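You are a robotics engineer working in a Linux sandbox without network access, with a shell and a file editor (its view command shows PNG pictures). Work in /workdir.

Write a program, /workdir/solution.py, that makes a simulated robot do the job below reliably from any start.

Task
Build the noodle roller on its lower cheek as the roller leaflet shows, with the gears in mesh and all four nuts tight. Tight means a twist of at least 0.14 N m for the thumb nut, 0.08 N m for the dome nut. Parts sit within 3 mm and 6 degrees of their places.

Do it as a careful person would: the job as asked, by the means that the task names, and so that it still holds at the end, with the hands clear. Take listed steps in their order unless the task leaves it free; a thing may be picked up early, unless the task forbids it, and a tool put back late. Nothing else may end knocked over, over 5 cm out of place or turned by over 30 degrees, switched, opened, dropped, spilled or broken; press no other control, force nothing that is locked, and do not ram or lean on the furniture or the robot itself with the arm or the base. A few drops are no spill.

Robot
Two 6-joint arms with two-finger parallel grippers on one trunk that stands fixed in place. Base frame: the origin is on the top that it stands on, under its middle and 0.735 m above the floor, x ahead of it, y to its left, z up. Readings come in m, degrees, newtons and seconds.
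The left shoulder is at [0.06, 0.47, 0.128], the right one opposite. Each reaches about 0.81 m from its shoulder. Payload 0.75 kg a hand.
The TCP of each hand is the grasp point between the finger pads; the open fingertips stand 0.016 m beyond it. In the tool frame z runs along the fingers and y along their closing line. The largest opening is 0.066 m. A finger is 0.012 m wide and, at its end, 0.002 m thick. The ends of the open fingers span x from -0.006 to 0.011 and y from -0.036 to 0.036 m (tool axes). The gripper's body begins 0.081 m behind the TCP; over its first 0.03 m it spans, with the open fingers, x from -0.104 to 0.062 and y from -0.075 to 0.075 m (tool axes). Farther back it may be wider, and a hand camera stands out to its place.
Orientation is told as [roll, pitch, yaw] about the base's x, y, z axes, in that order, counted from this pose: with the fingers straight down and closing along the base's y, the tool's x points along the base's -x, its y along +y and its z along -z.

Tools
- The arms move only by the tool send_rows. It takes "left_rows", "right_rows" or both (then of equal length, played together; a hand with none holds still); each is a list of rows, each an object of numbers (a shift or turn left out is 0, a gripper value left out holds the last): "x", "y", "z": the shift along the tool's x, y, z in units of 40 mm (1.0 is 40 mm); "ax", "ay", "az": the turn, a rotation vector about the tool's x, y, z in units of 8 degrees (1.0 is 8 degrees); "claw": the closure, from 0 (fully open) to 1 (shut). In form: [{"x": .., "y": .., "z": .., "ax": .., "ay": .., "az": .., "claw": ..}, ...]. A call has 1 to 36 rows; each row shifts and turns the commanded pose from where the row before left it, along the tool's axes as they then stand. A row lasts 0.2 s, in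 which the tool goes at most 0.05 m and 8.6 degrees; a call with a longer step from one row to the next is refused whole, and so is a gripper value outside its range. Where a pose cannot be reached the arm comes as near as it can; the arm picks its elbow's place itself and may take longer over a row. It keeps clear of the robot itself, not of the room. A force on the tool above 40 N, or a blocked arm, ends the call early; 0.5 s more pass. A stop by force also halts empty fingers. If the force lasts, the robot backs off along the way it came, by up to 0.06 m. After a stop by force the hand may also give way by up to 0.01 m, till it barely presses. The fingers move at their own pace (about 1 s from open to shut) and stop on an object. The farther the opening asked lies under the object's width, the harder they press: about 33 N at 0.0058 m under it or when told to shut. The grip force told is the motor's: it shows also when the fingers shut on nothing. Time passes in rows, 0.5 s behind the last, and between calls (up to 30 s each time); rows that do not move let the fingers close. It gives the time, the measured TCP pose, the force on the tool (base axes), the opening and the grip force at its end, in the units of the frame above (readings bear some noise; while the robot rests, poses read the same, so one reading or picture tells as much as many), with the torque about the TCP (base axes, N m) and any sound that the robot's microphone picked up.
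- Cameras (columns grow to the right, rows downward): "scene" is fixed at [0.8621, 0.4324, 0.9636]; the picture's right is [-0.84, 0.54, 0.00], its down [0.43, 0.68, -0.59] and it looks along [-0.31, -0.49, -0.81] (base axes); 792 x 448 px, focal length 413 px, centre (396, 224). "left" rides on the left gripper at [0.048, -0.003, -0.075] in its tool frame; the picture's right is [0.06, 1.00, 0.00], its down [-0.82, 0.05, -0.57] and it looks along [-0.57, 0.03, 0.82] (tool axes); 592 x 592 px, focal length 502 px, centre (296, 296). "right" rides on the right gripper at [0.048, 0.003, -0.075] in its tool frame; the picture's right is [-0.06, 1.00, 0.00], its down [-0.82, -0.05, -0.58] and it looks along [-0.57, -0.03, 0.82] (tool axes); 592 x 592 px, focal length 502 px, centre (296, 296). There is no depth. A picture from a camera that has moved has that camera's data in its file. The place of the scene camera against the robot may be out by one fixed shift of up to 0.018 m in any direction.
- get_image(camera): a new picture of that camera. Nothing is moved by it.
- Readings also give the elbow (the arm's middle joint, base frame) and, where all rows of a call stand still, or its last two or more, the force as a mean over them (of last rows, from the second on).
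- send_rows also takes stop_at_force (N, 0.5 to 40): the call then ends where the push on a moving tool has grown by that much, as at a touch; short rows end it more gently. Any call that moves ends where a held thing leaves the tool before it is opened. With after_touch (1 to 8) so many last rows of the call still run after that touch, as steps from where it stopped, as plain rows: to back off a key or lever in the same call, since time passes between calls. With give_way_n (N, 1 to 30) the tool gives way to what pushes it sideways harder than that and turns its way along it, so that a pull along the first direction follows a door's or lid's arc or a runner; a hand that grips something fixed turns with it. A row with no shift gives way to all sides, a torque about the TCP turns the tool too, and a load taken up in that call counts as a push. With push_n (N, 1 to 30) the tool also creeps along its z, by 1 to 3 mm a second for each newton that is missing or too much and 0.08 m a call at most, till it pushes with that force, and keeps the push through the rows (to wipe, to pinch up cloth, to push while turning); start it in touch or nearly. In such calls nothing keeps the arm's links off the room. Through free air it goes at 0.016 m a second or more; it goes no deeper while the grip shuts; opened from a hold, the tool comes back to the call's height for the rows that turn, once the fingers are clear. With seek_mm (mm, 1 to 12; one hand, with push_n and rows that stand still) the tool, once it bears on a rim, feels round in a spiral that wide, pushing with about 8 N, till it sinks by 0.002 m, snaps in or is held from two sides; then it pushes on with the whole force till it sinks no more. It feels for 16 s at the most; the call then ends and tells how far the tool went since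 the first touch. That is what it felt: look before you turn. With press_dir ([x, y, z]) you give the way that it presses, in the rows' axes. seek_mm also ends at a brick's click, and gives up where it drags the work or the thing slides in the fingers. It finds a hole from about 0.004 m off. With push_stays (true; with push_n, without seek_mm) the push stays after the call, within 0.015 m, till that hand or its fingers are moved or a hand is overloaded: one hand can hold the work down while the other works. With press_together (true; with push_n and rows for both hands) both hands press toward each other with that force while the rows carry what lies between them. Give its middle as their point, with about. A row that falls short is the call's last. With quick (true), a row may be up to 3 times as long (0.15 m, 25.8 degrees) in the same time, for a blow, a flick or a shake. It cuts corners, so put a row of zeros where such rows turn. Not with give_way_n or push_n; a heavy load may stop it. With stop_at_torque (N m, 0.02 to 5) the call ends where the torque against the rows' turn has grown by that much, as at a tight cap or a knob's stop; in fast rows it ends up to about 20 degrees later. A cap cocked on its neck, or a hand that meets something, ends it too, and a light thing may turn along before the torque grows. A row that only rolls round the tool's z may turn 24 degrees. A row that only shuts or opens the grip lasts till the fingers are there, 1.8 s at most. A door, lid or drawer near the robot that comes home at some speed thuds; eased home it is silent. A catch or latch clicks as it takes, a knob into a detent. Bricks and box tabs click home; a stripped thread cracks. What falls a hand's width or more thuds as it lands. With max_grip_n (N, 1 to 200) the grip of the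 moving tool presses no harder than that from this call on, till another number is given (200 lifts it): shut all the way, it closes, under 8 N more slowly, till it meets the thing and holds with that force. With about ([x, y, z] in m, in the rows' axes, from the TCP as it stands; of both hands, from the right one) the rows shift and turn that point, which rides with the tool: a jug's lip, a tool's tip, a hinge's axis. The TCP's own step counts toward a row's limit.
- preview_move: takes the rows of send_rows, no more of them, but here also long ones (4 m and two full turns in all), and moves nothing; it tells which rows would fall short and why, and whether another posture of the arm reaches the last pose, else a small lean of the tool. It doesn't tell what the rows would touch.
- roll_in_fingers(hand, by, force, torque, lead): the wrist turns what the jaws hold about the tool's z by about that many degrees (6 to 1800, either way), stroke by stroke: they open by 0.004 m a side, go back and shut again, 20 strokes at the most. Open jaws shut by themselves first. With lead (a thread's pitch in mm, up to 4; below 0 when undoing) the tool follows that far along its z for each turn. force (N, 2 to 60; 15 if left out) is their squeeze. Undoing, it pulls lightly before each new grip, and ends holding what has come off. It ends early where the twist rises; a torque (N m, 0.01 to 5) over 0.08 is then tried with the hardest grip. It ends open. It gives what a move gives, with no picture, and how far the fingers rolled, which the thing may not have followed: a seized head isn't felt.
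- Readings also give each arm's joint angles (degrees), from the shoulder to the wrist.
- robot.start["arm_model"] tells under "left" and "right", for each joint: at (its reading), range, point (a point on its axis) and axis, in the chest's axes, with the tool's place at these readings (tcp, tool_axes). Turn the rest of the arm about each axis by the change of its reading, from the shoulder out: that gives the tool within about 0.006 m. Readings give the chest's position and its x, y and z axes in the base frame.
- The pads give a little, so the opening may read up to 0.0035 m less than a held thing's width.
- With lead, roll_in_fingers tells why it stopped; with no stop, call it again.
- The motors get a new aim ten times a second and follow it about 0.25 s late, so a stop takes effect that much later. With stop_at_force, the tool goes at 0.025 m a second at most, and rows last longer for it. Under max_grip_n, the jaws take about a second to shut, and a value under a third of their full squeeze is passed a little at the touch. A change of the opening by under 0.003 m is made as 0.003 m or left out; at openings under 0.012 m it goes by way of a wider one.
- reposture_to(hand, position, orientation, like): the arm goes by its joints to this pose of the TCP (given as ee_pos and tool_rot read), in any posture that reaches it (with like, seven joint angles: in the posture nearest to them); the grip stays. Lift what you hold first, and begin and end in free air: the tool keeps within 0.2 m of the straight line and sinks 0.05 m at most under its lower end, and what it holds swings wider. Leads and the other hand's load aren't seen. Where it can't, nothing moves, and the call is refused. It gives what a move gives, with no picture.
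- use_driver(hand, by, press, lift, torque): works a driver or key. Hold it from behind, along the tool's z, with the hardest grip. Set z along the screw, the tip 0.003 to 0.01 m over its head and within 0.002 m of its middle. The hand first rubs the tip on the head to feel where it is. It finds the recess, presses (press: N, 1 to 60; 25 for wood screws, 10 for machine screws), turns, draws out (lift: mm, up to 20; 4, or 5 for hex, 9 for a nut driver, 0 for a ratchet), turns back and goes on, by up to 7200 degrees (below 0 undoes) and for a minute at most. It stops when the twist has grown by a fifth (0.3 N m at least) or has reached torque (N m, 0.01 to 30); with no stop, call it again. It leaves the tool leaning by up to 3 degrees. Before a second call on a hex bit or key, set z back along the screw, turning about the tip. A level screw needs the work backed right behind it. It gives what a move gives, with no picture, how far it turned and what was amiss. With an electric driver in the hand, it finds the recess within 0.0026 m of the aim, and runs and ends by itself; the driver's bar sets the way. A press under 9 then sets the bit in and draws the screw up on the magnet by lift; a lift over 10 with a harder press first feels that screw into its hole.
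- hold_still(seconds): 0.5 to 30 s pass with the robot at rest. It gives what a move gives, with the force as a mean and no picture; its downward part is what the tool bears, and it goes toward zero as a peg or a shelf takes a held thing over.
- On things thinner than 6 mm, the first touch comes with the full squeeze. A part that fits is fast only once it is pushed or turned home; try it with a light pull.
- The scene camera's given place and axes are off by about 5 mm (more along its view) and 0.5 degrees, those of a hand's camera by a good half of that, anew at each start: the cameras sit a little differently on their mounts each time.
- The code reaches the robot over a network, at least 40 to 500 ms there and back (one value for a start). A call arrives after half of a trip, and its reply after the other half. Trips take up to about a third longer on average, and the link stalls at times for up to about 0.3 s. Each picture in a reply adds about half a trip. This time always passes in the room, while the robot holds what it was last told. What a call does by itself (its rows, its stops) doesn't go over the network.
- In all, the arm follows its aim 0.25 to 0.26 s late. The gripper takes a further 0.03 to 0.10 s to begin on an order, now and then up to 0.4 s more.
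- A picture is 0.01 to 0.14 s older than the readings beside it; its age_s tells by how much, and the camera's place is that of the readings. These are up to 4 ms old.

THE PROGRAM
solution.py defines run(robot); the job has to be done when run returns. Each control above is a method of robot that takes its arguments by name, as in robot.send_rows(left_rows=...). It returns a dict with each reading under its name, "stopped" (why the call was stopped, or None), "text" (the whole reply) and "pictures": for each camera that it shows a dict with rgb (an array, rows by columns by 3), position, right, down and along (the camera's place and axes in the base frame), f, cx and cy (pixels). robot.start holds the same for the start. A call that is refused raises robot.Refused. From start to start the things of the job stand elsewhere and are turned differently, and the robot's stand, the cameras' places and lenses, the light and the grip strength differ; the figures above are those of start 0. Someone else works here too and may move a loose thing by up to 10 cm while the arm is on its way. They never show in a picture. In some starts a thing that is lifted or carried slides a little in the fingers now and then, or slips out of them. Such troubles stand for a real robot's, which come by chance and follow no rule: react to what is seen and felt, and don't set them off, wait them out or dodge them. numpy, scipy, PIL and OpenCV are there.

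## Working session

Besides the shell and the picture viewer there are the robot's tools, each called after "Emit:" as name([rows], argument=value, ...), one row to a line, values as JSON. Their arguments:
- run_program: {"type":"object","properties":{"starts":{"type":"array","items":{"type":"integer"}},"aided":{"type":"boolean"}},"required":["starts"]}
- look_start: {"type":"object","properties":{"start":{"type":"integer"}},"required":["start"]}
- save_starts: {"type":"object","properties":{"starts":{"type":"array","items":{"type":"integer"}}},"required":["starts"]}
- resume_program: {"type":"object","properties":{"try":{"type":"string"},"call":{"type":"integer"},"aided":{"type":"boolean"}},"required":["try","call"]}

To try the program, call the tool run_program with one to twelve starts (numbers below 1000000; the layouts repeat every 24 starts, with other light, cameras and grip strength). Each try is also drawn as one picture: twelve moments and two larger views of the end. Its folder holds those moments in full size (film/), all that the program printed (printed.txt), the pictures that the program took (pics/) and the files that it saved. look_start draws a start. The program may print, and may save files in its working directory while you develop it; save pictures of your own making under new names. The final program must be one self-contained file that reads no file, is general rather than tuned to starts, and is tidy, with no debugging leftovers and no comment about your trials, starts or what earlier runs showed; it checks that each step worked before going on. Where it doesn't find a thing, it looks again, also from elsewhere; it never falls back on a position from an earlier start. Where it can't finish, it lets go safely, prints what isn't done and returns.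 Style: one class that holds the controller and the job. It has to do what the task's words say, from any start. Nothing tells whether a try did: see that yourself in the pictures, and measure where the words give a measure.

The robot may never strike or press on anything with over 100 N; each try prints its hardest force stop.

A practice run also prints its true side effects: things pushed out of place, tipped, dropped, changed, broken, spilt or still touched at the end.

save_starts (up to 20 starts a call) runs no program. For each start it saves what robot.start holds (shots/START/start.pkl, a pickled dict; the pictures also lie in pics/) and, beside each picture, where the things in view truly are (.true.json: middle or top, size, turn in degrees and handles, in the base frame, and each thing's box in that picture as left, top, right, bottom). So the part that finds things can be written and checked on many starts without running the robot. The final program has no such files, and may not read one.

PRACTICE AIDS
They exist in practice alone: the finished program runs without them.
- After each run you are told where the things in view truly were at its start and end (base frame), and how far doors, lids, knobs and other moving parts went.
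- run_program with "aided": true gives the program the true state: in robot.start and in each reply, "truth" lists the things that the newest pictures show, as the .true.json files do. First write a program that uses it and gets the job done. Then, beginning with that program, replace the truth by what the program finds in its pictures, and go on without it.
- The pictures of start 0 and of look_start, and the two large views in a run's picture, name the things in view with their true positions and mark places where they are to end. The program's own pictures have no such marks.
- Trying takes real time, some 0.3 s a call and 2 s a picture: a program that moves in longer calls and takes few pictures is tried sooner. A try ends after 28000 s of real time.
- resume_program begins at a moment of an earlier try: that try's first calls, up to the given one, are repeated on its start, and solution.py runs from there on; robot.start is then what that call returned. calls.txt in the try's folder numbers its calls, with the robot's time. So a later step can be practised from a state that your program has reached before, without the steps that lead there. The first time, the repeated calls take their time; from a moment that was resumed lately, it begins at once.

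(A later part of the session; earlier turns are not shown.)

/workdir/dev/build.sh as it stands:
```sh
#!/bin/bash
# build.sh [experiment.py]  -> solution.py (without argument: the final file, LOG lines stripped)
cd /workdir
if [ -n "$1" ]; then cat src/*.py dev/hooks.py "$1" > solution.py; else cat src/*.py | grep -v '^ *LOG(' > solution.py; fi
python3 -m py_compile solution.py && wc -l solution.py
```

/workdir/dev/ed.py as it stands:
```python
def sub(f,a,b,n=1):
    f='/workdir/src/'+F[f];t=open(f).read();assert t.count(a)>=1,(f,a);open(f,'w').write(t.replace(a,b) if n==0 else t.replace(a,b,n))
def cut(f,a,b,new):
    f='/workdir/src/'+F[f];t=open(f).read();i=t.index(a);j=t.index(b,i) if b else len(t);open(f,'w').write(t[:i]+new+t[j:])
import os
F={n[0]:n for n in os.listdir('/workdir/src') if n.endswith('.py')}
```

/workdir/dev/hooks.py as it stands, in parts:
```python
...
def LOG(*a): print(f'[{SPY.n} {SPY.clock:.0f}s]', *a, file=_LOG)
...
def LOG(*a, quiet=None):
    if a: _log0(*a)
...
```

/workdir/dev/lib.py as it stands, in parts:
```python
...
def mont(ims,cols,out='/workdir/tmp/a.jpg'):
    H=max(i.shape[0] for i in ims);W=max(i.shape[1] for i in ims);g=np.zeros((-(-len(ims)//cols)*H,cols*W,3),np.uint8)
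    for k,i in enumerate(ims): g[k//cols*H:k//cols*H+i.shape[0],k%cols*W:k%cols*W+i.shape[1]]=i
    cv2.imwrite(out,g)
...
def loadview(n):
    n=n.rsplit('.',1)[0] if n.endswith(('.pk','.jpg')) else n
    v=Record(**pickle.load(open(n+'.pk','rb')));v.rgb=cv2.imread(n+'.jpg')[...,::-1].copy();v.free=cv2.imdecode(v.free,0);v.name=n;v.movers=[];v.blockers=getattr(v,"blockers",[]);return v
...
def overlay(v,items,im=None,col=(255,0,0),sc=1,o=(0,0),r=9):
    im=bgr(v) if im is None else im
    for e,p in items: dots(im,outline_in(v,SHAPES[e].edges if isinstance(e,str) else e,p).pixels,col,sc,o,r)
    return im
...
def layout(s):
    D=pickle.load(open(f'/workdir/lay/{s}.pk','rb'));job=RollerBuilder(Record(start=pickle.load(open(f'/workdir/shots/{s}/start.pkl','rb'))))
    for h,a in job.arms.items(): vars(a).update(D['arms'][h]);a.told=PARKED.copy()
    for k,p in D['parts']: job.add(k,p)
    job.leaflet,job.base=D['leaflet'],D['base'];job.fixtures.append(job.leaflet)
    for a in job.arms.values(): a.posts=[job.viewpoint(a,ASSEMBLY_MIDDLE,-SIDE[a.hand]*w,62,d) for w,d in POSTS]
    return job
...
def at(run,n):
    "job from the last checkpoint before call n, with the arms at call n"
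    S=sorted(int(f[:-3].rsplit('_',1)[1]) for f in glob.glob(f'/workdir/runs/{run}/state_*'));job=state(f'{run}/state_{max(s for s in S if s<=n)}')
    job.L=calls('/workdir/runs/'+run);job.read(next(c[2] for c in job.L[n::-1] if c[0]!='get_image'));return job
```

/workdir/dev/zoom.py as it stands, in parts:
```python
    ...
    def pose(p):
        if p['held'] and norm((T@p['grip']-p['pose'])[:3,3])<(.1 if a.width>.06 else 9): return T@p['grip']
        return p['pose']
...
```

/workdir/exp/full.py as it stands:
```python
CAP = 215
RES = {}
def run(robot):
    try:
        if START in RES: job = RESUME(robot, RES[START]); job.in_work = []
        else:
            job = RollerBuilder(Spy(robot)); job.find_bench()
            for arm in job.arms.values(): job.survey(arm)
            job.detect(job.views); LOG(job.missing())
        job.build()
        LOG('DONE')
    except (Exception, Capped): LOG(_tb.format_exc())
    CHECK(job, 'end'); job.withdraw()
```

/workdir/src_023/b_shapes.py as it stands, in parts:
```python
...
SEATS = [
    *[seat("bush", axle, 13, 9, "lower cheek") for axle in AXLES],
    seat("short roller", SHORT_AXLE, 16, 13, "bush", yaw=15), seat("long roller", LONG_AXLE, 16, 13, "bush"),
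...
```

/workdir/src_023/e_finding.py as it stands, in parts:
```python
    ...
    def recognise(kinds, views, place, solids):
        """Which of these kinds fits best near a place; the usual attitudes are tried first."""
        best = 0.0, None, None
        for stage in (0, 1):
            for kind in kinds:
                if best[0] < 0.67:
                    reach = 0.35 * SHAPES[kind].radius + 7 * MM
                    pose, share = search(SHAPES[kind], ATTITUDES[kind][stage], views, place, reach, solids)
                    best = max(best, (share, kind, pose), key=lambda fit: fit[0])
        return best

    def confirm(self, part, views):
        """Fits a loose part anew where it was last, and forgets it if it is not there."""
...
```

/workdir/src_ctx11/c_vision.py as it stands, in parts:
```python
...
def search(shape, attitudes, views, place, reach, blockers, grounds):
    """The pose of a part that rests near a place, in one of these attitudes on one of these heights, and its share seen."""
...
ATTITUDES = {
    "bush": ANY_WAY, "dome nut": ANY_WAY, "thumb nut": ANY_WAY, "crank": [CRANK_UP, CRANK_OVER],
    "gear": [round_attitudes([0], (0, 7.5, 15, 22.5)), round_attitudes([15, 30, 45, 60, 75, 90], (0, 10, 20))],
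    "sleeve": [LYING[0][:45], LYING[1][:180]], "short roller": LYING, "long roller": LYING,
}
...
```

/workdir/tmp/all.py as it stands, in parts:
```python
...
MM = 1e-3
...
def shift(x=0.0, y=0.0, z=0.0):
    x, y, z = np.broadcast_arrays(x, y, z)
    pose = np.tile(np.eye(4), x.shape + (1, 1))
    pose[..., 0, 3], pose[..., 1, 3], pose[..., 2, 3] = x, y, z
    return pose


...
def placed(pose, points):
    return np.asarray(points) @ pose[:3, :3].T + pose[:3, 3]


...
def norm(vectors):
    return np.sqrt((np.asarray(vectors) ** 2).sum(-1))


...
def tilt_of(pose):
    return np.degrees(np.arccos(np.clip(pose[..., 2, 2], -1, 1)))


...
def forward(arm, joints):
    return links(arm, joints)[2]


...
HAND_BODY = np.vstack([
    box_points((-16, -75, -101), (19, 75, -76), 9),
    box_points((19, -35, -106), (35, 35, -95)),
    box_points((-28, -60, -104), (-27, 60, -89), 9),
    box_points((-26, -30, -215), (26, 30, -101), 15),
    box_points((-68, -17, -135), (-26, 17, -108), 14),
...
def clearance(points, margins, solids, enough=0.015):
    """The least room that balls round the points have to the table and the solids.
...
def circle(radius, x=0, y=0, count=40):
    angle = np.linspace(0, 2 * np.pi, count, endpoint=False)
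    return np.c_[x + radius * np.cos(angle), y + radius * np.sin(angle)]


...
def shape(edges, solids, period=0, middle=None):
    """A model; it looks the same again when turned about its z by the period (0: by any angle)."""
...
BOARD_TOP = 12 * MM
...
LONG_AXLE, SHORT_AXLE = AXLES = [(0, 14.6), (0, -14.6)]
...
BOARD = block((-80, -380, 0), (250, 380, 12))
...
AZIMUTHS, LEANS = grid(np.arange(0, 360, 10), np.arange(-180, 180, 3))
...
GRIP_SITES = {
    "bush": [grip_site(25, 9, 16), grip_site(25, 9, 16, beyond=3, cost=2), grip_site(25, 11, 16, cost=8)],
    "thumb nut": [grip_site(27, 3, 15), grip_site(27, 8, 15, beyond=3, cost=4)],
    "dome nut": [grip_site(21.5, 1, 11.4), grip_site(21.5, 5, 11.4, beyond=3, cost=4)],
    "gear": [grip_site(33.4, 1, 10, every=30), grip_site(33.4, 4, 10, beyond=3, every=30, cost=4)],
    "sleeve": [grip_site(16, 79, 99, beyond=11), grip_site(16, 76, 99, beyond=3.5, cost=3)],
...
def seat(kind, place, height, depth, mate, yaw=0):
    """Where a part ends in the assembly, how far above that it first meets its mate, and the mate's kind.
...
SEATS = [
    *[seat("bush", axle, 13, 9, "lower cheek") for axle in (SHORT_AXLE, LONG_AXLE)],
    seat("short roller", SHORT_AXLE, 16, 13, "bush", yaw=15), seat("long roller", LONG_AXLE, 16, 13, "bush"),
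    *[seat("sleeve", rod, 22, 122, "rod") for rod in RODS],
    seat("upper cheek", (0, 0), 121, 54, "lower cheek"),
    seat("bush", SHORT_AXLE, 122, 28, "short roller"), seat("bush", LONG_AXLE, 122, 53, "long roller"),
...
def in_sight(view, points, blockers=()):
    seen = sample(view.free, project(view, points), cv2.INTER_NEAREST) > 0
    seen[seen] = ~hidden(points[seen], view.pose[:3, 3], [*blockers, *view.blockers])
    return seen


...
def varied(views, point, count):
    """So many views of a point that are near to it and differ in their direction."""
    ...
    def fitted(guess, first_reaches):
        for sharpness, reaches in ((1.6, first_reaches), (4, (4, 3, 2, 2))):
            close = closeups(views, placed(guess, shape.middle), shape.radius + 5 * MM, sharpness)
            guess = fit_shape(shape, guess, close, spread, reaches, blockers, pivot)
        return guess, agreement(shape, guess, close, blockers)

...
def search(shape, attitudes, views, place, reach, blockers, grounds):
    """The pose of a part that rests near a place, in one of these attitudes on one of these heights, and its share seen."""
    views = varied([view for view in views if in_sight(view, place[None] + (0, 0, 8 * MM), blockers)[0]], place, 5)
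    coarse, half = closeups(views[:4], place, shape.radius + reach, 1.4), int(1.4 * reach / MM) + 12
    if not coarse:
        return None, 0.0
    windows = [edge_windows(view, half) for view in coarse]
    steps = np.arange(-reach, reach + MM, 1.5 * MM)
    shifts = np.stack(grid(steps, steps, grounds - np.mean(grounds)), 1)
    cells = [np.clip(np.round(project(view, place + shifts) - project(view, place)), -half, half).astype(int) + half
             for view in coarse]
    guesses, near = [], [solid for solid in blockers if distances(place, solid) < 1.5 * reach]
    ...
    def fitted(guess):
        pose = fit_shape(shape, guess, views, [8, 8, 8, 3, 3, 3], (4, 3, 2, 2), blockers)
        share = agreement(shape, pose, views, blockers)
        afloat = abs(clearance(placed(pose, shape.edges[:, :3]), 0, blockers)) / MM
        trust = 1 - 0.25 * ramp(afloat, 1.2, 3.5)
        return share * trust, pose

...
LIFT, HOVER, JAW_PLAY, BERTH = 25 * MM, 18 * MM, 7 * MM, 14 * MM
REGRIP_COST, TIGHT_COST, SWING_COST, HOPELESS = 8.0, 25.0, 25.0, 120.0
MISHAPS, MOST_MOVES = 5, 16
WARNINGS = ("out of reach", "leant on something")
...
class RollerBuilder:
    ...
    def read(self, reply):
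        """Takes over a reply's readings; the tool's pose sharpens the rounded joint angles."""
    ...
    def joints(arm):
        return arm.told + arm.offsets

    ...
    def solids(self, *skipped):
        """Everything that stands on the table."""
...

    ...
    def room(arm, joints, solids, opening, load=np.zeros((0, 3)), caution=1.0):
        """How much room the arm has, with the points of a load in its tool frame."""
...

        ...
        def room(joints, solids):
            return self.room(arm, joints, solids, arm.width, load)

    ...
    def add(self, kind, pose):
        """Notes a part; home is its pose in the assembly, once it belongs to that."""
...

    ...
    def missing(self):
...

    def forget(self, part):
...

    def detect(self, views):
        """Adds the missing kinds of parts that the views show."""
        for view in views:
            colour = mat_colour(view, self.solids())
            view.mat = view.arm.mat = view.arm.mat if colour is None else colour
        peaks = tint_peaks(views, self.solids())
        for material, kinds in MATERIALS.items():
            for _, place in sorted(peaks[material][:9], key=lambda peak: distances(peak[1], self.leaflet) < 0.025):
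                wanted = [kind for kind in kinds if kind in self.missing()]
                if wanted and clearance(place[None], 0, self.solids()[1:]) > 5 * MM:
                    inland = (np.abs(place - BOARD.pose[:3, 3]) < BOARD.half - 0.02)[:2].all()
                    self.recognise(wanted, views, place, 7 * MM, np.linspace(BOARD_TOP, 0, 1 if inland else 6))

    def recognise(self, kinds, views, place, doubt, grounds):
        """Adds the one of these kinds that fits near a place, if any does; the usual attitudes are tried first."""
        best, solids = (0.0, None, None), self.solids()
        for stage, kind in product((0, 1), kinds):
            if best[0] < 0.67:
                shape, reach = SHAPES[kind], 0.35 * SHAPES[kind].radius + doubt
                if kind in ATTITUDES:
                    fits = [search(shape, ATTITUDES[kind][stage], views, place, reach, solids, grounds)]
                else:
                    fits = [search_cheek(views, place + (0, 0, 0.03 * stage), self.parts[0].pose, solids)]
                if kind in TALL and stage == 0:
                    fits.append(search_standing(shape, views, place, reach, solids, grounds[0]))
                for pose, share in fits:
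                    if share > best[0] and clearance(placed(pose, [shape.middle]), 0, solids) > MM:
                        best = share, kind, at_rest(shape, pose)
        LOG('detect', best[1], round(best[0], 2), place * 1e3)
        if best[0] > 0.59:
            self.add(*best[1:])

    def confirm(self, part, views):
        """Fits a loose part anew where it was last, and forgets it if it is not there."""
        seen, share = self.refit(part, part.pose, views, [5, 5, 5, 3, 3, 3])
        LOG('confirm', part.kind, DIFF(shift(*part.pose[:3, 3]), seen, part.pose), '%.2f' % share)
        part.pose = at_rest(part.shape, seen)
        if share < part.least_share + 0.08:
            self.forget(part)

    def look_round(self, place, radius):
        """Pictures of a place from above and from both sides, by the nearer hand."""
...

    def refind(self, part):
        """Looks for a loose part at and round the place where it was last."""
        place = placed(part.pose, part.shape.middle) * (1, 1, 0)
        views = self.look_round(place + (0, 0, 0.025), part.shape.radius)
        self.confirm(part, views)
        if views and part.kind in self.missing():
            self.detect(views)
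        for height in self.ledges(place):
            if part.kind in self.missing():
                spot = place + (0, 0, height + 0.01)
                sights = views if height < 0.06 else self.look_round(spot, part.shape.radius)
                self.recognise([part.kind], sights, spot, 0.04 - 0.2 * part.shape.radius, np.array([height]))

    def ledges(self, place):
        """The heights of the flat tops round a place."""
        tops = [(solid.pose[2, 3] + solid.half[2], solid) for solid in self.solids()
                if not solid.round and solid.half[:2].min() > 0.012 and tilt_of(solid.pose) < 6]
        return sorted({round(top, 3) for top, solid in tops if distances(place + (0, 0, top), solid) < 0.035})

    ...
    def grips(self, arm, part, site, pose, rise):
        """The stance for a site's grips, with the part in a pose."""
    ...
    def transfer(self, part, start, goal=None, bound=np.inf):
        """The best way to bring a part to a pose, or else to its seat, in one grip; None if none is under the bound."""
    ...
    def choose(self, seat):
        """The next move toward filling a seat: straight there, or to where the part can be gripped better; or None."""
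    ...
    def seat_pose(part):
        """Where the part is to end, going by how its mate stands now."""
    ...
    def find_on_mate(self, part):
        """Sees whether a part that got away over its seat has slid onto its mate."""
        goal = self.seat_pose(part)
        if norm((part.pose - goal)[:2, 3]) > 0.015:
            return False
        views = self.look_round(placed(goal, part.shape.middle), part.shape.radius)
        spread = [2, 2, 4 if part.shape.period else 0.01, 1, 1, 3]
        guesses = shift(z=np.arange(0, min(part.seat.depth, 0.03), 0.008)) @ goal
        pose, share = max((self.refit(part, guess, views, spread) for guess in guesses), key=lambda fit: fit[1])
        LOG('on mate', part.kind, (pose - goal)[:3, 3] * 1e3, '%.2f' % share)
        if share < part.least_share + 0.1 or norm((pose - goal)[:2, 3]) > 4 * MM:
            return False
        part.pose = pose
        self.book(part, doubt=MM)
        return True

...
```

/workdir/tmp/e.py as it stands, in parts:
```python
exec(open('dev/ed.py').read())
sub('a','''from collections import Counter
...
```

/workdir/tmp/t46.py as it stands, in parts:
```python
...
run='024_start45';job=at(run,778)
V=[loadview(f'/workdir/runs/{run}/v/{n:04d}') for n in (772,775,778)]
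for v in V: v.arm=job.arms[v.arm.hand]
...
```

```bash
cd /workdir && cat > tmp/t1.py <<'E'
exec(open('/workdir/dev/lib.py').read())
s=1
job=layout(s)
st=SEATS[0];plan=job.choose(st);p=plan.part;p.turn=plan.turn;p.pose=p.home=job.seat_pose(p)
job.stances={}
B=[p for p in job.parts if p.kind=='bush' and p.home is None and tilt_of(p.pose)<5]
for b in B: b.seat,b.turn,b.mate=SEATS[1],np.eye(4),job.parts[0]
b=B[int(sys.argv[1])];print(b.pose[:3,3]*1e3)
if sys.argv[1]=='0':
  for x in range(110,220,25):
    row=[]
    for y in range(-80,61,20):
        P=shift(x*MM,y*MM,.012);f=job.transfer(b,b.pose,P,60);g=job.transfer(b,P,None,60)
        row.append('%4s/%-4s'%(f and f.arm.hand[0]+str(round(f.cost)) or '-',g and g.arm.hand[0]+str(round(g.cost)) or '-'))
    print(x,*row,flush=True)
else:
    arm=job.arms['right']
    for site in GRIP_SITES['bush']:
        S=job.grips(arm,b,site,job.seat_pose(b),b.seat.depth+HOVER);R=[]
        for i in np.flatnonzero(np.isfinite(S.cost)):
            r=[job.room(arm,j,S.solids,S.opening,caution=0)*1e3 for j in np.linspace(S.joints[i],S.raised[i],3)]
            hb=[clearance(placed(arm.base@forward(arm,j),HAND_BODY),0,S.solids)*1e3 for j in np.linspace(S.joints[i],S.raised[i],3)]
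            R.append((min(hb),min(r),AZIMUTHS[i],LEANS[i],np.round(hb,1),S.cost[i]))
        for r in sorted([r for r in R if r[1]>-1],key=lambda r:-r[0])[:5]: print(r)
E
export OMP_NUM_THREADS=1; (timeout 500 python3 tmp/t1.py 0 > tmp/o0.txt 2>&1) & timeout 500 python3 tmp/t1.py 1; wait; cat tmp/o0.txt; sed -n 14,45p runs/024_start52/log.txt | cut -c1-180
```

```text
[  29.95 -137.     12.  ]
(np.float64(6.814162143276814), np.float64(-0.03790123521889982), np.int64(70), np.int64(15), array([ 6.8,  7.4, 10. ]), np.float64(3.198689817123882))
(np.float64(3.4176620345271003), np.float64(1.2000000000000803), np.int64(70), np.int64(18), array([3.4, 4.6, 9. ]), np.float64(1.6806010678633874))
(np.float64(3.3280646684314106), np.float64(1.199999999999938), np.int64(250), np.int64(-18), array([3.3, 4.3, 8.5]), np.float64(2.3058293049120073))
(np.float64(1.6914600610301078), np.float64(1.2000000000000595), np.int64(230), np.int64(-21), array([1.7, 1.9, 6.8]), np.float64(1.475403501728715))
(np.float64(0.9680658696497842), np.float64(0.9680658696497842), np.int64(270), np.int64(-33), array([1.1, 1. , 1.1]), np.float64(1.8268282151103037))
(np.float64(6.614548860624193), np.float64(0.3815192385241556), np.int64(70), np.int64(15), array([ 6.6,  7.7, 10.5]), np.float64(3.031224224777302))
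(np.float64(3.131932271001393), np.float64(1.2000000000000213), np.int64(250), np.int64(-18), array([3.1, 3.7, 8. ]), np.float64(2.2235207663764704))
(np.float64(2.8617678327747287), np.float64(1.1999999999999416), np.int64(70), np.int64(18), array([2.9, 4. , 8.4]), np.float64(1.6459780906809378))
(np.float64(1.0264115509656226), np.float64(1.0264115509656226), np.int64(230), np.int64(-21), array([1. , 1.2, 6.3]), np.float64(1.4633424439647438))
(np.float64(0.87726906896376), np.float64(0.87726906896376), np.int64(270), np.int64(-33), array([1. , 0.9, 1. ]), np.float64(1.8166610018105886))
(15.0, np.float64(-0.803622030681139), np.int64(200), np.int64(-48), array([15., 15., 15.]), np.float64(2.621806351745204))
(15.0, np.float64(-0.7624657310390109), np.int64(200), np.int64(-45), array([15., 15., 15.]), np.float64(2.3587514785077293))
(15.0, np.float64(-0.7603411730468315), np.int64(210), np.int64(-57), array([15., 15., 15.]), np.float64(5.182211195219258))
(15.0, np.float64(-0.9747004115692789), np.int64(210), np.int64(-54), array([15., 15., 15.]), np.float64(5.349769615765213))
(np.float64(13.13457350410437), np.float64(-0.936944858448278), np.int64(200), np.int64(-42), array([13.3, 13.1, 13.3]), np.float64(2.092031831554973))
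[  40.81 -351.06   12.  ]
110   r4/-      r4/-      r6/-      r7/-     r38/-       -/l19     -/l17     -/l14 
135   r4/-      r5/-      r5/-      r6/l47    r8/l13   r39/l15     -/l16     -/l16 
160   r5/-      r5/-      r6/-      r9/-       -/-       -/l14     -/l18     -/l17 
185   r6/-      r7/-      r7/-      r8/-     r19/-       -/l19     -/l15     -/l15 
210   r8/-      r9/-     r10/-     r15/-       -/-       -/-       -/-       -/l20 
[96 185s] pick bush left L-35 c4  [ 0.18 -0.26  0.03] 0.88
[104 194s] grip bush [ 0.02  0.19 -0.   -0.17  0.14  0.46] 0.84 0.0234
[110 211s] grip bush [ 0.05 -0.12 -0.    0.34 -0.03 -0.2 ] 0.86 0.0234
[110 211s] see [ 0.02  0.02  0.   -0.04  0.01  0.03] 0.90 A [ 0.25 -0.03  0.14  0.14  1.24  0.  ] O [ 0.15  1.43 -0.1 ] M [-0.    0.09]
[115 218s]  low 8 0 0.0 [ 0.18 -1.31  4.5 ]
[116 220s]  low 8 0 0.0 [-0.27 -1.26  0.23]
[121 224s] see [-0.06 -0.09 -0.    0.14  0.02 -0.1 ] 0.77 A [ 0.01 -0.12 -0.2   0.03 -0.09  0.14] O [ 0.27  0.02 -0.1 ] M [-0.01 -0.  ]
[121 224s] seated bush [-0.17 -0.39  0.04] yaw 0.4
[121 224s] CHECK bush
[128 254s] pick bush right L15 c13  [-0.63 -0.22  0.01] 0.79
[137 269s] grip bush [-0.03 -1.5   0.   -0.06  0.03  0.11] 0.85 0.0234
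[141 278s] grip bush [ 0.   -1.92  0.    0.23 -0.08 -0.86] 0.80 0.0234
[141 278s] see [-0.03  0.32 -0.   -0.04  0.03  0.39] 0.85 A [-0.09 -0.22 -0.46  0.38 -0.84  0.33] O [-0.17 -1.04  0.27] M [0.11 0.04]
[144 285s] TROUBLE the right hand has come down on something
[148 300s] grip bush [-0.02 -0.7   0.    0.07 -0.03 -0.34] 0.81 0.0234
[163 326s] confirm bush [ 1.3  -1.76 -0.15  1.88  0.83  0.8 ] 0.88
[168 341s] pick bush right L-14 c11  [0.19 0.15 0.  ] 0.89
[180 355s] grip bush [-0.18  0.04  0.   -0.43 -0.08  0.64] 0.83 0.0238
[184 366s] grip bush [-0.25 -0.24  0.    0.4  -0.03 -0.52] 0.86 0.0238
[184 366s] see [-0.12  0.02 -0.   -0.04  0.01  0.05] 0.89 A [ 0.03 -0.02 -0.27 -0.11 -1.39 -0.1 ] O [-0.24 -0.45 -0.31] M [0.1  0.12]
[187 373s]  low 8 0 0.0 [0.99 2.25 9.04]
[188 377s]  low 2 2 1.3 [1.48 1.55 8.5 ]
[189 380s]  low 2 4 1.3 [-0.56 -0.47 -0.36]
[194 385s] see [-0.17  0.02 -0.   -0.    0.01 -0.02] 0.86 A [ 0.03 -0.04 -0.32 -0.24 -1.38 -0.15] O [-0.35 -0.47 -0.41] M [0.07 0.15]
[194 385s] seated bush [-0.09  0.38  0.17] yaw -0.0
[194 385s] CHECK short roller
[198 399s] pick short roller right L30 c5  [ 0.17 -0.01  0.02] 0.77
[204 406s] grip short roller [-0.3   1.52  0.3   0.27  0.08  0.65] 0.79 0.0113
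[208 414s] grip short roller [ 0.16  0.53 -2.71  0.04 -0.1   0.34] 0.82 0.0113
[208 414s] see [-0.02 -0.17 -0.52  0.02 -0.04 -0.26] 0.84 A [-0.06 -0.04 -0.41 -0.15 -1.16 -0.15] O [-0.31  0.03 -0.24] M [-0.08 -0.2 ]
[211 418s] grip short roller [ 0.13  0.14 -0.67 -0.02  0.    0.38] 0.77 0.0113
[211 418s] see [-0.03 -0.2   0.04  0.02 -0.01 -0.3 ] 0.79 A [-0.04 -0.08 -0.39 -0.25 -1.16 -0.15] O [-0.43  0.03 -0.22] M [-0.08 -0.21]
```

```bash
cd /workdir && cat > tmp/t1.py <<'E'
exec(open('/workdir/dev/lib.py').read())
HOPELESS=45
for s in map(int,sys.argv[1:]):
    row=[]
    for order in ((0,1),(1,0)):
        job=layout(s);steps=[];ys=[int(p.pose[1,3]*1e3) for p in job.parts if p.kind=='bush']
        for k in order:
            for _ in range(3):
                plan=job.choose(SEATS[k])
                if not plan: steps.append('NONE');break
                p=plan.part
                if plan.goal is not None: p.pose=plan.goal@plan.turn;steps.append('stage%d'%plan.cost);continue
                p.turn=plan.turn;p.pose=p.home=job.seat_pose(p);steps.append('%sc%d(L%d)'%(plan.arm.hand[0],plan.cost,180-tilt_of(plan.tool)));break
        row.append('%-36s'%' '.join(steps))
    print('%2d'%s,*row,ys,flush=True)
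E
export OMP_NUM_THREADS=1; (timeout 550 python3 tmp/t1.py $(seq 0 11) > tmp/o0.txt 2>&1) & timeout 550 python3 tmp/t1.py $(seq 12 23) > tmp/o1.txt; wait; cat tmp/o0.txt tmp/o1.txt
```

```text
 0 rc18(L57) lc13(L57)                  lc13(L57) rc18(L57)                  [74, -89, -313, -129]
 1 rc7(L41) NONE                        rc9(L41) rc11(L57)                   [-323, -331, -351, -137]
 2 rc12(L57) lc12(L57)                  lc12(L57) rc12(L57)                  [-384, 70, -270, -111]
 3 rc3(L41) rc16(L15)                   rc4(L41) rc11(L57)                   [-262, -11, -135, -119]
 4 lc4(L35) rc17(L17)                   lc4(L35) rc11(L57)                   [-217, -421, -298, -142]
 5 rc3(L39) rc5(L14)                    rc2(L35) rc11(L57)                   [-371, -388, -382, -238]
 6 rc3(L35) rc6(L14)                    rc3(L35) rc11(L57)                   [-283, -207, -188, -256]
 7 lc3(L39) rc5(L14)                    lc3(L39) rc10(L57)                   [-338, -344, -111, 121]
 8 rc3(L35) rc17(L17)                   rc3(L35) rc11(L57)                   [-112, -377, -141, -246]
 9 rc3(L36) rc5(L12)                    rc3(L36) rc5(L6)                     [-328, -137, -359, -307]
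10 rc3(L6) rc5(L14)                     rc4(L8) rc4(L6)                      [-376, -278, -360, -116]
11 rc3(L35) rc6(L14)                    rc3(L35) rc5(L6)                     [-358, -170, 132, -354]
12 lc5(L39) stage24 lc14(L54)           lc5(L39) rc11(L57)                   [-254, -354, 31, -135]
13 rc3(L35) rc5(L14)                    rc3(L35) rc4(L6)                     [28, -156, -211, -152]
14 lc3(L35) lc4(L6)                     lc3(L35) lc5(L14)                    [57, -249, -340, -27]
15 rc4(L36) rc5(L14)                    rc4(L36) rc11(L57)                   [37, -79, -273, -164]
16 lc4(L39) stage18 rc6(L14)            lc4(L39) rc12(L57)                   [-32, 34, -181, -119]
17 rc11(L57) stage34 lc12(L57)          rc11(L50) rc12(L57)                  [-353, -253, -356]
18 rc3(L35) lc12(L57)                   rc3(L35) rc13(L57)                   [-359, -61, -5, -138]
19 rc3(L35) rc5(L14)                    rc3(L35) rc4(L6)                     [-337, -286, -301, -190]
20 rc13(L57) lc10(L57)                  lc10(L57) rc13(L57)                  [128, -14, -164, -226]
21 rc3(L35) rc6(L14)                    rc4(L35) rc11(L57)                   [96, -358, -359, -171]
22 rc3(L39) lc10(L57)                   rc3(L35) rc11(L57)                   [-231, 33, -345, -130]
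23 rc4(L35) rc6(L14)                    rc4(L35) rc11(L57)                   [58, -153, -134, -248]
```

```bash
cd /workdir && for r in runs/02[234]_*; do echo -n "$(basename $r) "; awk '/CHECK short roller/{exit} /pick bush/{printf " | %s %s %s %s", $5,$6,$7,($8=="stage"?"stage":"")} / low /{printf "."} /TROUBLE/{printf "T"} /\] see/{printf "s"}' $r/log.txt; echo; done
```

```text
022_start0  | right L30 c6 s...s | right L-24 c12 s..s
022_start10  | right L-8 c3 s...s | right L9 c2 s..s
022_start13  | right L-35 c3 s..s | right L9 c2 s..s
022_start2  | right L-44 c6 s..s | right L-44 c9 s..s
022_start22  | right L-35 c3 s..s | left L-35 c9 s..s
022_start4  | left L-35 c3 s..s | right L-48 c10 s..s
022_start6  | right L-35 c3 s...s | right L-41 c9 s..s
022_start8  | right L-35 c3 s..s | right L-44 c10 s...s
023_start25  | right L-44 c6 s..s | right L-48 c10 T | right L-57 c16 T | right L-98 c37 stage | right L-50 c18 s...s
023_start27  | right L-39 c3 s..s | right L-35 c7 s..s
023_start29  | right L-35 c2 s..s | right L-48 c8 sT
023_start31  | right L-35 c3 s....s | left L-8 c4 s...s
023_start33  | right L-35 c3 s..s | right L9 c3 s..s
023_start35  | right L-35 c3 s..s | right L9 c3 s..s
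023_start36  | left L-39 c5 s..s | right L-54 c10 s..s
023_start38  | left L9 c2 s..s | left L-14 c6 s..s
023_start39  | right L-35 c3 s...s | right L-48 c9 s...s
023_start40  | left L-39 c4 s...s | right L-39 c10 s...s
023_start41  | right L-44 c10 T | right L-48 c11 s..s | right L-41 c10 s..s
023_start42  | right L-39 c3 s..s | right L-44 c9 s...s
024_start43  | right L-35 c3 s..s | right L-8 c3 s...s
024_start44  | left L-32 c9 s...s | left L-57 c11 s..s
024_start45  | right L-35 c3 s..s | right L-14 c6 s..s
024_start46  | right L-39 c3 s..s | right L-14 c9 s.s
024_start47  | right L-35 c5 s..s | right L-8 c6 s.s
024_start48  | right L-14 c28 stage | right L-57 c11 s..s | left L-57 c14 s..s
024_start50  | right L-39 c10 s...s | left L-57 c11 s..s
024_start52  | left L-35 c4 s..s | right L15 c13 sT | right L-14 c11 s...s
024_start54  | right L-35 c3 s..s | right L-14 c6 s..s
024_start56  | right L-39 c3 s..s | right L-17 c17 s..s
024_start58  | right L9 c2 s..s | right L-6 c4 s...s
024_start61  | right L9 c2 s..s | right L-8 c4 s..s
```

```bash
cd /workdir && python3 - <<'E'
exec(open('dev/ed.py').read())
sub('b','for axle in (SHORT_AXLE, LONG_AXLE)],','for axle in AXLES],')
E
cat > tmp/t1.py <<'E'
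exec(open('/workdir/dev/rep.py').read())
run='024_start56';job=at(run,190)
b=max(job.fitted('bush'),key=lambda b:b.home[1,3]);st=b.seat;job.forget(b)
V=[loadview(f'/workdir/runs/{run}/v/{k:04d}') for k in (172,173,186,187)]
for v in V: v.arm=job.arms[v.arm.hand]
job.detect(V);print(job.missing())
place=np.array([0,.0146,0])
for h in job.ledges(place):
    if 'bush' in job.missing(): job.recognise(['bush'],V,place+(0,0,h+.01),.04-.2*b.shape.radius,np.array([h]))
print([(p.kind,(p.pose[:3,3]*1e3).round(),tilt_of(p.pose)) for p in job.parts if p.kind=='bush'])
for k in range(3):
    plan=job.choose(SEATS[0]);print(plan and (plan.arm.hand,plan.cost,plan.part.pose[:3,3]*1e3,plan.goal is not None and plan.goal[:3,3]*1e3))
    if not plan or plan.goal is None: break
    plan.part.pose=plan.goal@plan.turn
E
export OMP_NUM_THREADS=1; (timeout 550 python3 tmp/pl.py 1 4 5 7 9 11 13 14 15 18 19 20 > tmp/pl_a.txt 2>&1) & timeout 550 python3 tmp/t1.py; sed -i 's/772,775,778/778,781,784/' tmp/t46.py; cat tmp/t46.py | tail -8; wait; cut -c1-420 tmp/pl_a.txt
```

```text
detect bush 0.58 [-86.  -92.   17.4]
detect bush 0.45 [-38.  60.  21.]
detect bush 0.41 [-38. -40.  21.]
detect bush 0.53 [  34. -176.   21.]
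Counter({'bush': 1})
detect bush 0.61 [ 0.  14.6 22. ]
[('bush', array([ 246., -113.,   12.]), np.float64(0.0)), ('bush', array([ 107., -247.,   12.]), np.float64(0.0)), ('bush', array([  1., -15.,  13.]), np.float64(0.18319362482058418)), ('bush', array([-44., -21.,  24.]), np.float64(54.35565692380943))]
('left', np.float64(35.055725877619366), array([-43.56, -21.09,  23.51]), array([-26.  , 236.93,  24.53]))
('left', np.float64(9.310050753420976), array([-26.  , 236.93,  24.53]), False)
for v in W: v.arm=job.arms[v.arm.hand]
job.forget(p);t=time.time();job.detect(W);print(len(W),time.time()-t,job.missing());p=job.parts[-1];print(p.kind,untwist(p.pose)*np.repeat([57.3,1e3],3))
run='024_start45';job=at(run,778)
V=[loadview(f'/workdir/runs/{run}/v/{n:04d}') for n in (778,781,784)]
for v in V: v.arm=job.arms[v.arm.hand]
g=min([p for p in job.parts if p.kind=='gear'],key=lambda p:p.pose[1,3]);print(g.pose[:3,3]*1e3)
job.forget(g);t=time.time();job.detect(V);print(time.time()-t,job.missing());p=job.parts[-1];print(p.kind,untwist(p.pose)*np.repeat([57.3,1e3],3))
ims+=[crop(v,placed(p.pose,p.shape.middle),.06,400,[(p.kind,p.pose)]) for v in V];mont(ims,3)
1 {} 39s bu rc9 | bu rc11 | sh rc5 | lo rc8 | sl rc9 | sl rc13 | sl rc4 | up lc13 | bu rc3 | bu r(6,-284,t90)c25 rc3 | th lc6 | th lc4 | th l(-30,297,t90)c28 lc7 | ge lc5 | ge rc17 | cr lc17 | do rc4
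4 {} 25s bu lc4 | bu rc11 | sh rc5 | lo rc8 | sl lc5 | sl lc11 | sl rc4 | up lc10 | bu rc3 | bu r(134,-336,t90)c25 rc3 | th lc3 | th lc1 | th lc3 | ge lc8 | ge lc8 | cr lc3 | do lc2
5 {} 26s bu rc2 | bu rc11 | sh rc4 | lo rc6 | sl rc4 | sl rc7 | sl rc3 | up lc11 | bu rc2 | bu r(124,-336,t90)c24 rc3 | th lc3 | th lc1 | th rc7 | ge lc3 | ge lc3 | cr rc8 | do lc3
7 {} 25s bu lc3 | bu rc10 | sh rc5 | lo rc7 | sl rc6 | sl rc17 | sl rc3 | up lc10 | bu rc2 | bu rc3 | th lc2 | th lc1 | th lc3 | ge rc7 | ge lc5 | cr lc5 | do lc2
9 {} 27s bu rc3 | bu rc5 | sh rc4 | lo rc6 | sl rc4 | sl rc4 | sl rc3 | up lc13 | bu rc2 | bu rc3 | th lc5 | th lc3 | th rc6 | ge lc6 | ge lc5 | cr lc10 | do lc4
11 {} 48s bu rc3 | bu rc5 | sh rc4 | lo rc6 | sl rc4 | sl rc6 | sl rc3 | up lc11 | bu rc1 | bu lc2 | th lc3 | th lc1 | th lc3 | ge lc3 | ge lc4 | cr l(-17,242,t89)c31 lc7 | do lc2
13 {} 49s bu rc3 | bu rc4 | sh rc4 | lo rc6 | sl rc4 | sl rc5 | sl rc3 | up lc11 | bu rc1 | bu rc5 | th rc3 | th lc2 | th lc5 | ge rc1 | ge lc3 | cr lc7 | do lc3
14 {} 69s bu lc3 | bu lc5 | sh rc6 | lo rc8 | sl lc5 | sl lc11 | sl rc4 | up lc10 | bu rc3 | bu rc5 | th lc1 | th lc1 | th l(93,186,t90)c24 lc4 | ge lc1 | ge lc4 | cr lc7 | do lc7
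15 {} 51s bu rc4 | bu rc11 | sh rc4 | lo rc6 | sl rc4 | sl rc4 | sl rc3 | up lc12 | bu lc5 | bu r(120,-338,t90)c25 rc4 | th lc4 | th lc2 | th lc6 | ge lc5 | ge lc3 | cr l(-12,270,t10)c17 lc8 | do lc3
18 {} 71s bu rc3 | bu rc13 | sh rc4 | lo rc6 | sl rc4 | sl rc5 | sl rc2 | up lc12 | bu rc3 | bu rc7 | th lc5 | th lc3 | th rc15 | ge rc2 | ge rc5 | cr l(20,287,t10)c27 lc8 | do lc3
19 {} 62s bu rc3 | bu rc4 | sh rc4 | lo rc6 | sl rc4 | sl rc6 | sl rc3 | up lc11 | bu rc1 | bu r(124,-336,t90)c24 rc3 | th lc4 | th lc2 | th rc5 | ge lc5 | ge lc6 | cr l(-7,262,t89)c33 lc7 | do lc2
20 {} 43s bu lc10 | bu rc13 | sh rc6 | lo rc8 | sl rc10 | sl lc16 | sl rc4 | up lc11 | bu rc3 | bu lc4 | th lc3 | th lc1 | th lc3 | ge lc10 | ge lc10 | cr lc9 | do lc2
```

```bash
cd /workdir && sed -n '/^def round_attitudes/,/^ATTITUDES/p;/^def tint_peaks/,/^def /p;/^def edge_windows/,/^def /p;/^def best_fit/,/^def /p' src/c_vision.py; cat > tmp/t1.py <<'E'
exec(open('/workdir/dev/rep.py').read())
run='024_start56';job=at(run,190)
b=max(job.fitted('bush'),key=lambda b:b.home[1,3]);st=b.seat;job.forget(b)
V=[loadview(f'/workdir/runs/{run}/v/{k:04d}') for k in (172,173,186,187)]
for v in V: v.arm=job.arms[v.arm.hand]
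for pl in ((0,.0146),(0,.045),(-.01,.045)):
  for stage in (0,1):
    p,s=search(b.shape,ATTITUDES['bush'][stage],V,np.r_[pl,.032],.04 if pl[1]<.02 else .015,job.solids(),np.array([.022]));print(pl,stage,p[:3,3]*1e3,tilt_of(p),s)
mont([cv2.resize(overlay(v,[('bush',p)]),(400,400)) for v in V],4)
E
OMP_NUM_THREADS=1 timeout 550 python3 tmp/t1.py
```

```text
def tint_peaks(views, blockers):
    """For each material, the lone spots just above the bench where the views agree on it, by falling strength."""
    cell = 4 * MM
    xs, ys = np.arange(-0.23, 0.39, cell), np.arange(-0.54, 0.54, cell)
    x, y = grid(xs, ys)
    outside = distances(np.c_[x, y, 0 * x], BOARD).reshape(len(xs), len(ys))
    height = 0.021 - BOARD_TOP * ramp(outside, 0, 0.02)
    points, seen, sums = np.c_[x, y, height.ravel()], 0, {}
    large = [solid for solid in blockers if solid.half.max() > 0.03]
    for view in views:
        sight = norm(points - view.pose[:3, 3]) < 0.52
        sight[sight] = in_sight(view, points[sight], large)
        sight = sight.reshape(len(xs), len(ys))
        seen = seen + sight
        for name, image in tints(view).items():
            sums[name] = sums.get(name, 0) + sight * plan_view(view, image, height, xs, ys)
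    disc, peaks = cv2.getStructuringElement(cv2.MORPH_ELLIPSE, (17, 17)), {}
    for name, total in sums.items():
        expanse = cv2.morphologyEx(np.uint8(blurred((total + 0.01) / (seen + 0.01), 1) > 0.15), cv2.MORPH_OPEN, disc)
        share = blurred((total / (seen + 0.5)) ** 2 * (1 - cv2.dilate(expanse, np.ones((3, 3)))), 1.6)
        share *= np.exp(-outside / 0.05)
        tops = np.flatnonzero((share == cv2.dilate(share, np.ones((7, 7)))) & (share > 0.01))
        peaks[name] = [(share.flat[top], points[top]) for top in sorted(tops, key=share.item, reverse=True)]
    return peaks


def edge_maps(view):
def edge_windows(view, half):
    """The edge maps in the window round each pixel."""
    maps = np.pad(edge_maps(view), ((0, 0), (half, half), (half, half)))
    return np.lib.stride_tricks.sliding_window_view(maps, (2 * half + 1,) * 2, axis=(1, 2))


def scan(shape, pose, views, pivot, spread, blockers):
def best_fit(shape, guesses, views, blockers):
    """Fits a resting part from each guess, and then from the best one's look-alikes."""
    def fitted(guess):
        pose = fit_shape(shape, guess, views, [8, 8, 8, 3, 3, 3], (4, 3, 2, 2), blockers)
        share = agreement(shape, pose, views, blockers)
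        afloat = abs(clearance(placed(pose, shape.edges[:, :3]), 0, blockers)) / MM
        trust = 1 - 0.25 * ramp(afloat, 1.2, 3.5)
        return share * trust, pose

    best = max(map(fitted, guesses), key=lambda fit: fit[0])
    centred = best[1] @ shift(*shape.middle)
    turns = {0: [spin("x", 180)], 90: [spin("z", 30), spin("z", 60)], 360: []}[shape.period]
    alike = [centred @ turn @ shift(*-shape.middle) @ shift(z=lift) for turn in turns
             for lift in ([0] if shape.period else [0, -4 * MM, -8 * MM])]
    best = max([best, *map(fitted, alike)], key=lambda fit: fit[0])
    return best[1], best[0]


def at_rest(shape, pose):
def round_attitudes(tilts, phases=(0,)):
    return [spin("z", azimuth) @ spin("y", tilt) @ spin("z", phase) for tilt in tilts for phase in phases
            for azimuth in np.linspace(0, 360, 1 + int(27 * np.sin(np.radians(tilt))), endpoint=False)]


def long_attitudes(leans, step=6):
    return [spin("z", yaw) @ spin("y", pitch) @ spin("x", roll) for pitch, roll in leans for yaw in range(0, 360, step)]


ANY_WAY = [round_attitudes([0, 180]), round_attitudes(range(15, 180, 15))]
CRANK_UP = long_attitudes([(12, 0), (0, 0), (26, 0)])
CRANK_OVER = long_attitudes([(pitch, roll) for pitch in (-12, 0, 12) for roll in (-95, 95)] + [(-12, 0)])
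LYING = [long_attitudes([(90, 0)], 4), long_attitudes([(82, 0), (73, 0), (98, 0), (107, 0)], 4)]
ATTITUDES = {
(0, 0.0146) 0 [-2.9  44.3  22.09] 10.48140244640714 0.4635049429502577
(0, 0.0146) 1 [ 5.67 51.66 30.12] 65.33490014675203 0.8326567718810752
(0, 0.045) 0 [ 1.47 43.37 40.33] 172.97813213362645 0.43080261505596507
(0, 0.045) 1 [ 5.91 51.24 29.89] 65.89716871244045 0.780728934927897
(-0.01, 0.045) 0 [ 1.77 42.04 39.19] 172.43102323309944 0.4208244554747744
(-0.01, 0.045) 1 [ 5.85 51.35 29.86] 65.46976467569425 0.7949283324144728
```

View /workdir/tmp/a.jpg

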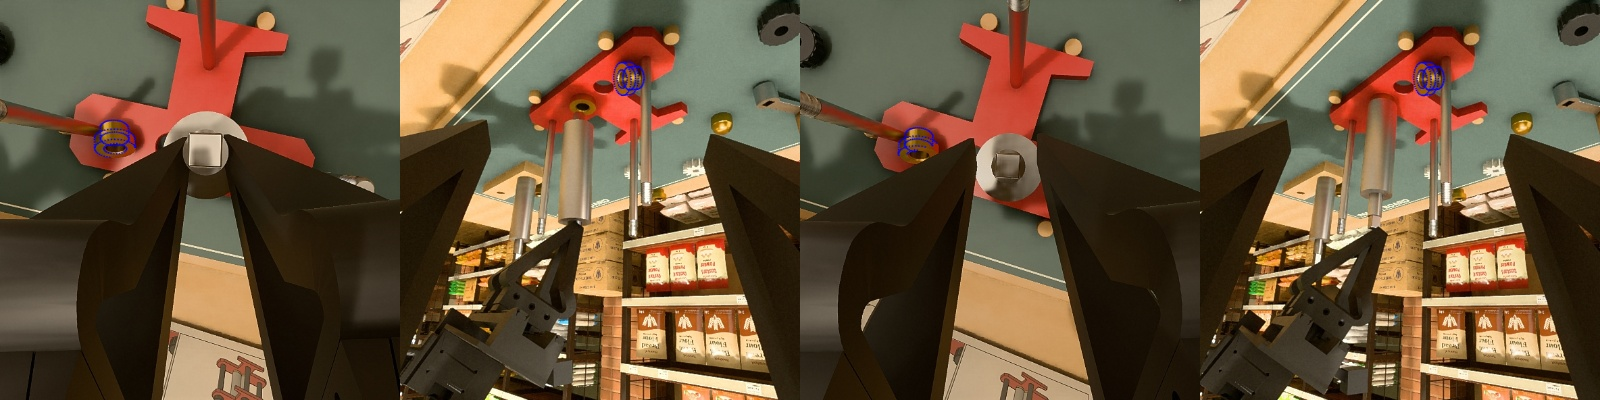

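```bash
cd /workdir && python3 - <<'E'
exec(open('dev/ed.py').read())
sub('e','''                    self.recognise(wanted, views, place, 7 * MM, np.linspace(BOARD_TOP, 0, 1 if inland else 6))
''','''                    self.adopt(*self.recognise(wanted, views, place, 7 * MM, np.linspace(BOARD_TOP, 0, 1 if inland else 6)))
''')
sub('e','''"""Adds the one of these kinds that fits near a place, if any does; the usual attitudes are tried first."""''','''"""The share seen, the kind and the pose of what fits best near a place; the usual attitudes are tried first."""''')
sub('e','''            if best[0] < 0.67:
                shape''','''            if best[0] < SURE_SHARE:
                shape''')
sub('e','''        if best[0] > 0.59:
            self.add(*best[1:])
''','''        return best

    def adopt(self, share, kind, pose):
        if share > LIKELY_SHARE:
            self.add(kind, pose)
''')
cut('e','''        for height in self.ledges(place):''','''    def ledges(''','''        best = 0.0, None, None
        for height in self.ledges(place):
            if part.kind in self.missing() and best[0] < SURE_SHARE:
                spot = place + (0, 0, height + 0.01)
                sights = views if height < 0.06 else self.look_round(spot, part.shape.radius)
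                found = self.recognise([part.kind], sights, spot, 0.045 - 0.2 * part.shape.radius, np.array([height]))
                best = found if found[0] > best[0] else best
        self.adopt(*best)

''')
sub('d','MISHAPS, MOST_MOVES','LIKELY_SHARE, SURE_SHARE = 0.59, 0.67\nMISHAPS, MOST_MOVES')
sub('c','''    views = varied([view for view in views if in_sight(view, place[None] + (0, 0, 8 * MM), blockers)[0]], place, 5)
    coarse, half''','''    surroundings = place + np.c_[circle(max(reach - 0.02, 0), count=5), [8 * MM] * 5]
    views = varied([view for view in views if in_sight(view, surroundings, blockers).sum() > 1], place, 5)
    coarse, half''')
E
cat > tmp/t1.py <<'E'
exec(open('/workdir/dev/rep.py').read())
run='024_start56';job=at(run,190)
b=max(job.fitted('bush'),key=lambda b:b.home[1,3]);st=b.seat;b.home=None
V=[loadview(f'/workdir/runs/{run}/v/{k:04d}') for k in (172,173,186,187)]
for v in V: v.arm=job.arms[v.arm.hand]
job.look_round=lambda *a:V
print(job.find_on_mate(b));job.refind(b)
print([(p.kind,(p.pose[:3,3]*1e3).round(),tilt_of(p.pose)) for p in job.parts if p.kind=='bush'])
for k in range(3):
    plan=job.choose(SEATS[0]);print(plan and (plan.arm.hand,plan.cost,plan.part.pose[:3,3]*1e3,plan.goal is not None and plan.goal[:3,3]*1e3))
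    if not plan or plan.goal is None: break
    plan.part.pose=plan.goal@plan.turn
E
export OMP_NUM_THREADS=1; (timeout 550 python3 tmp/t46.py > tmp/o0.txt 2>&1) & timeout 550 python3 tmp/t1.py; wait; tail -20 tmp/o0.txt
```

```text
on mate bush [-2.56 -0.25 -6.89] 0.50
False
confirm bush [ 4.23 12.64 -9.16 -0.43 -0.12 -9.55] 0.63
[('bush', array([ 246., -113.,   12.]), np.float64(0.0)), ('bush', array([ 0., 14.,  3.]), np.float64(13.224571554342136)), ('bush', array([ 107., -247.,   12.]), np.float64(0.0)), ('bush', array([  1., -15.,  13.]), np.float64(0.18319362482058418))]
('right', np.float64(42.21492140311591), array([ 107.17, -246.75,   12.  ]), array([ 134.  , -323.07,   24.53]))
('right', np.float64(37.78457536096947), array([ 134.  , -323.07,   24.53]), array([ 134.  , -323.07,   24.53]))
('right', np.float64(37.78457536096947), array([ 134.  , -323.07,   24.53]), array([ 134.  , -323.07,   24.53]))
detect upper cheek 0.94 [122. 204.  21.]
1.0176031589508057 Counter()
upper cheek [ -0.9   -0.17  18.49  41.98 192.07  26.27]
1.0027620792388916 (np.float64(10.394312084476006), 'left', None)
detect upper cheek 0.91 [118. 212.  21.]
28 3.5709989070892334 Counter()
upper cheek [ -0.89  -0.4   18.46  42.22 192.16  26.2 ]
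[177.17 197.96  12.  ]
detect gear 0.83 [150. -76.  21.]
detect gear 0.23 [278. 116.   9.]
1.3226008415222168 Counter({'gear': 1})
gear [  0.     0.    21.76 146.55 -78.15  12.  ]
```

```bash
cd /workdir && python3 - <<'E'
exec(open('dev/ed.py').read())
sub('e','''        if share < part.least_share + 0.08:
            self.forget(part)''','''        if share < part.least_share + 0.08 or clearance(placed(seen, part.shape.points), 0, [BOARD]) < -4 * MM:
            self.forget(part)''')
E
export OMP_NUM_THREADS=1; (L=TROUBLE timeout 550 python3 tmp/smoke.py 5 20 > tmp/o0.txt 2>&1) & timeout 550 python3 tmp/t1.py; wait; tail -20 tmp/o0.txt | cut -c1-250; sed -n '/^def at_rest/,/^def /p' src/c_vision.py
```

```text
on mate bush [-2.56 -0.25 -6.89] 0.50
False
confirm bush [ 4.23 12.64 -9.16 -0.43 -0.12 -9.55] 0.63
detect bush 0.58 [-86.  -92.   17.4]
detect bush 0.45 [-38.  60.  21.]
detect bush 0.41 [-38. -40.  21.]
detect bush 0.53 [  34. -176.   21.]
detect bush 0.47 [ 0.6  14.06 22.  ]
detect bush 0.77 [ 0.6  14.06 32.  ]
[('bush', array([ 246., -113.,   12.]), np.float64(0.0)), ('bush', array([ 107., -247.,   12.]), np.float64(0.0)), ('bush', array([  1., -15.,  13.]), np.float64(0.18319362482058418)), ('bush', array([ 6., 51., 30.]), np.float64(65.83051161833905))]
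('left', np.float64(30.396204831226054), array([ 5.9 , 51.29, 29.93]), array([-30., 230.,  12.]))
('left', np.float64(11.39697701058616), array([-30., 230.,  12.]), False)
5 [True, True] calls 507 sim 1159s cpu 96s
20 [True, True] calls 498 sim 1162s cpu 72s
def at_rest(shape, pose):
    """A fitted pose, set exactly level on the board or the table where it nearly is so."""
    middle, tilt = placed(pose, shape.middle), tilt_of(pose)
    reversible = shape is SHAPES["gear"] or shape is SHAPES["upper cheek"] or shape is SHAPES["sleeve"]
    if reversible and pose[2, 2] < pose[0, 2] / 3 - 1e-6:
        return at_rest(shape, pose @ shift(z=2 * shape.middle[2]) @ spin("x", 180))
    if not shape.period:
        pose = shift(*middle) @ spin("z", heading(pose[:3, 2])) @ spin("y", tilt) @ shift(*-shape.middle)
    level = shift(*middle) @ spin("z", yaw_of(pose)) @ spin("x", 180 * (tilt > 90)) @ shift(*-shape.middle)
    for ground in (0, BOARD_TOP):
        drop = placed(level, shape.edges[:, :3])[:, 2].min() - ground
        if abs(wrapped(tilt, 180)) < 9 and abs(drop) < 1.5 * MM:
            return shift(z=-drop) @ level
    return pose


def resting(shape, attitude, place):
```

```bash
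cd /workdir && python3 - <<'E'
exec(open('dev/ed.py').read())
sub('g','''        LOG('on mate', part.kind, (pose - goal)[:3, 3] * 1e3, '%.2f' % share)
        if share < part.least_share + 0.1 or norm((pose - goal)[:2, 3]) > 4 * MM:
''','''        off = (pose - goal)[:3, 3]
        LOG('on mate', part.kind, off * 1e3, '%.2f' % share)
        if share < part.least_share + 0.1 or norm(off[:2]) > 4 * MM or off[2] < -3 * MM:
''')
E
cp -r src src_025; dev/build.sh exp/full.py; rm -rf runs/*/pics; df -h /workdir | tail -1; free -m
```

```text
2521 solution.py
/dev/vda        252G  4.3G   77G   6% /
               total        used        free      shared  buff/cache   available
Mem:            3984         351        3636          13         240        3633
Swap:              0           0           0
```

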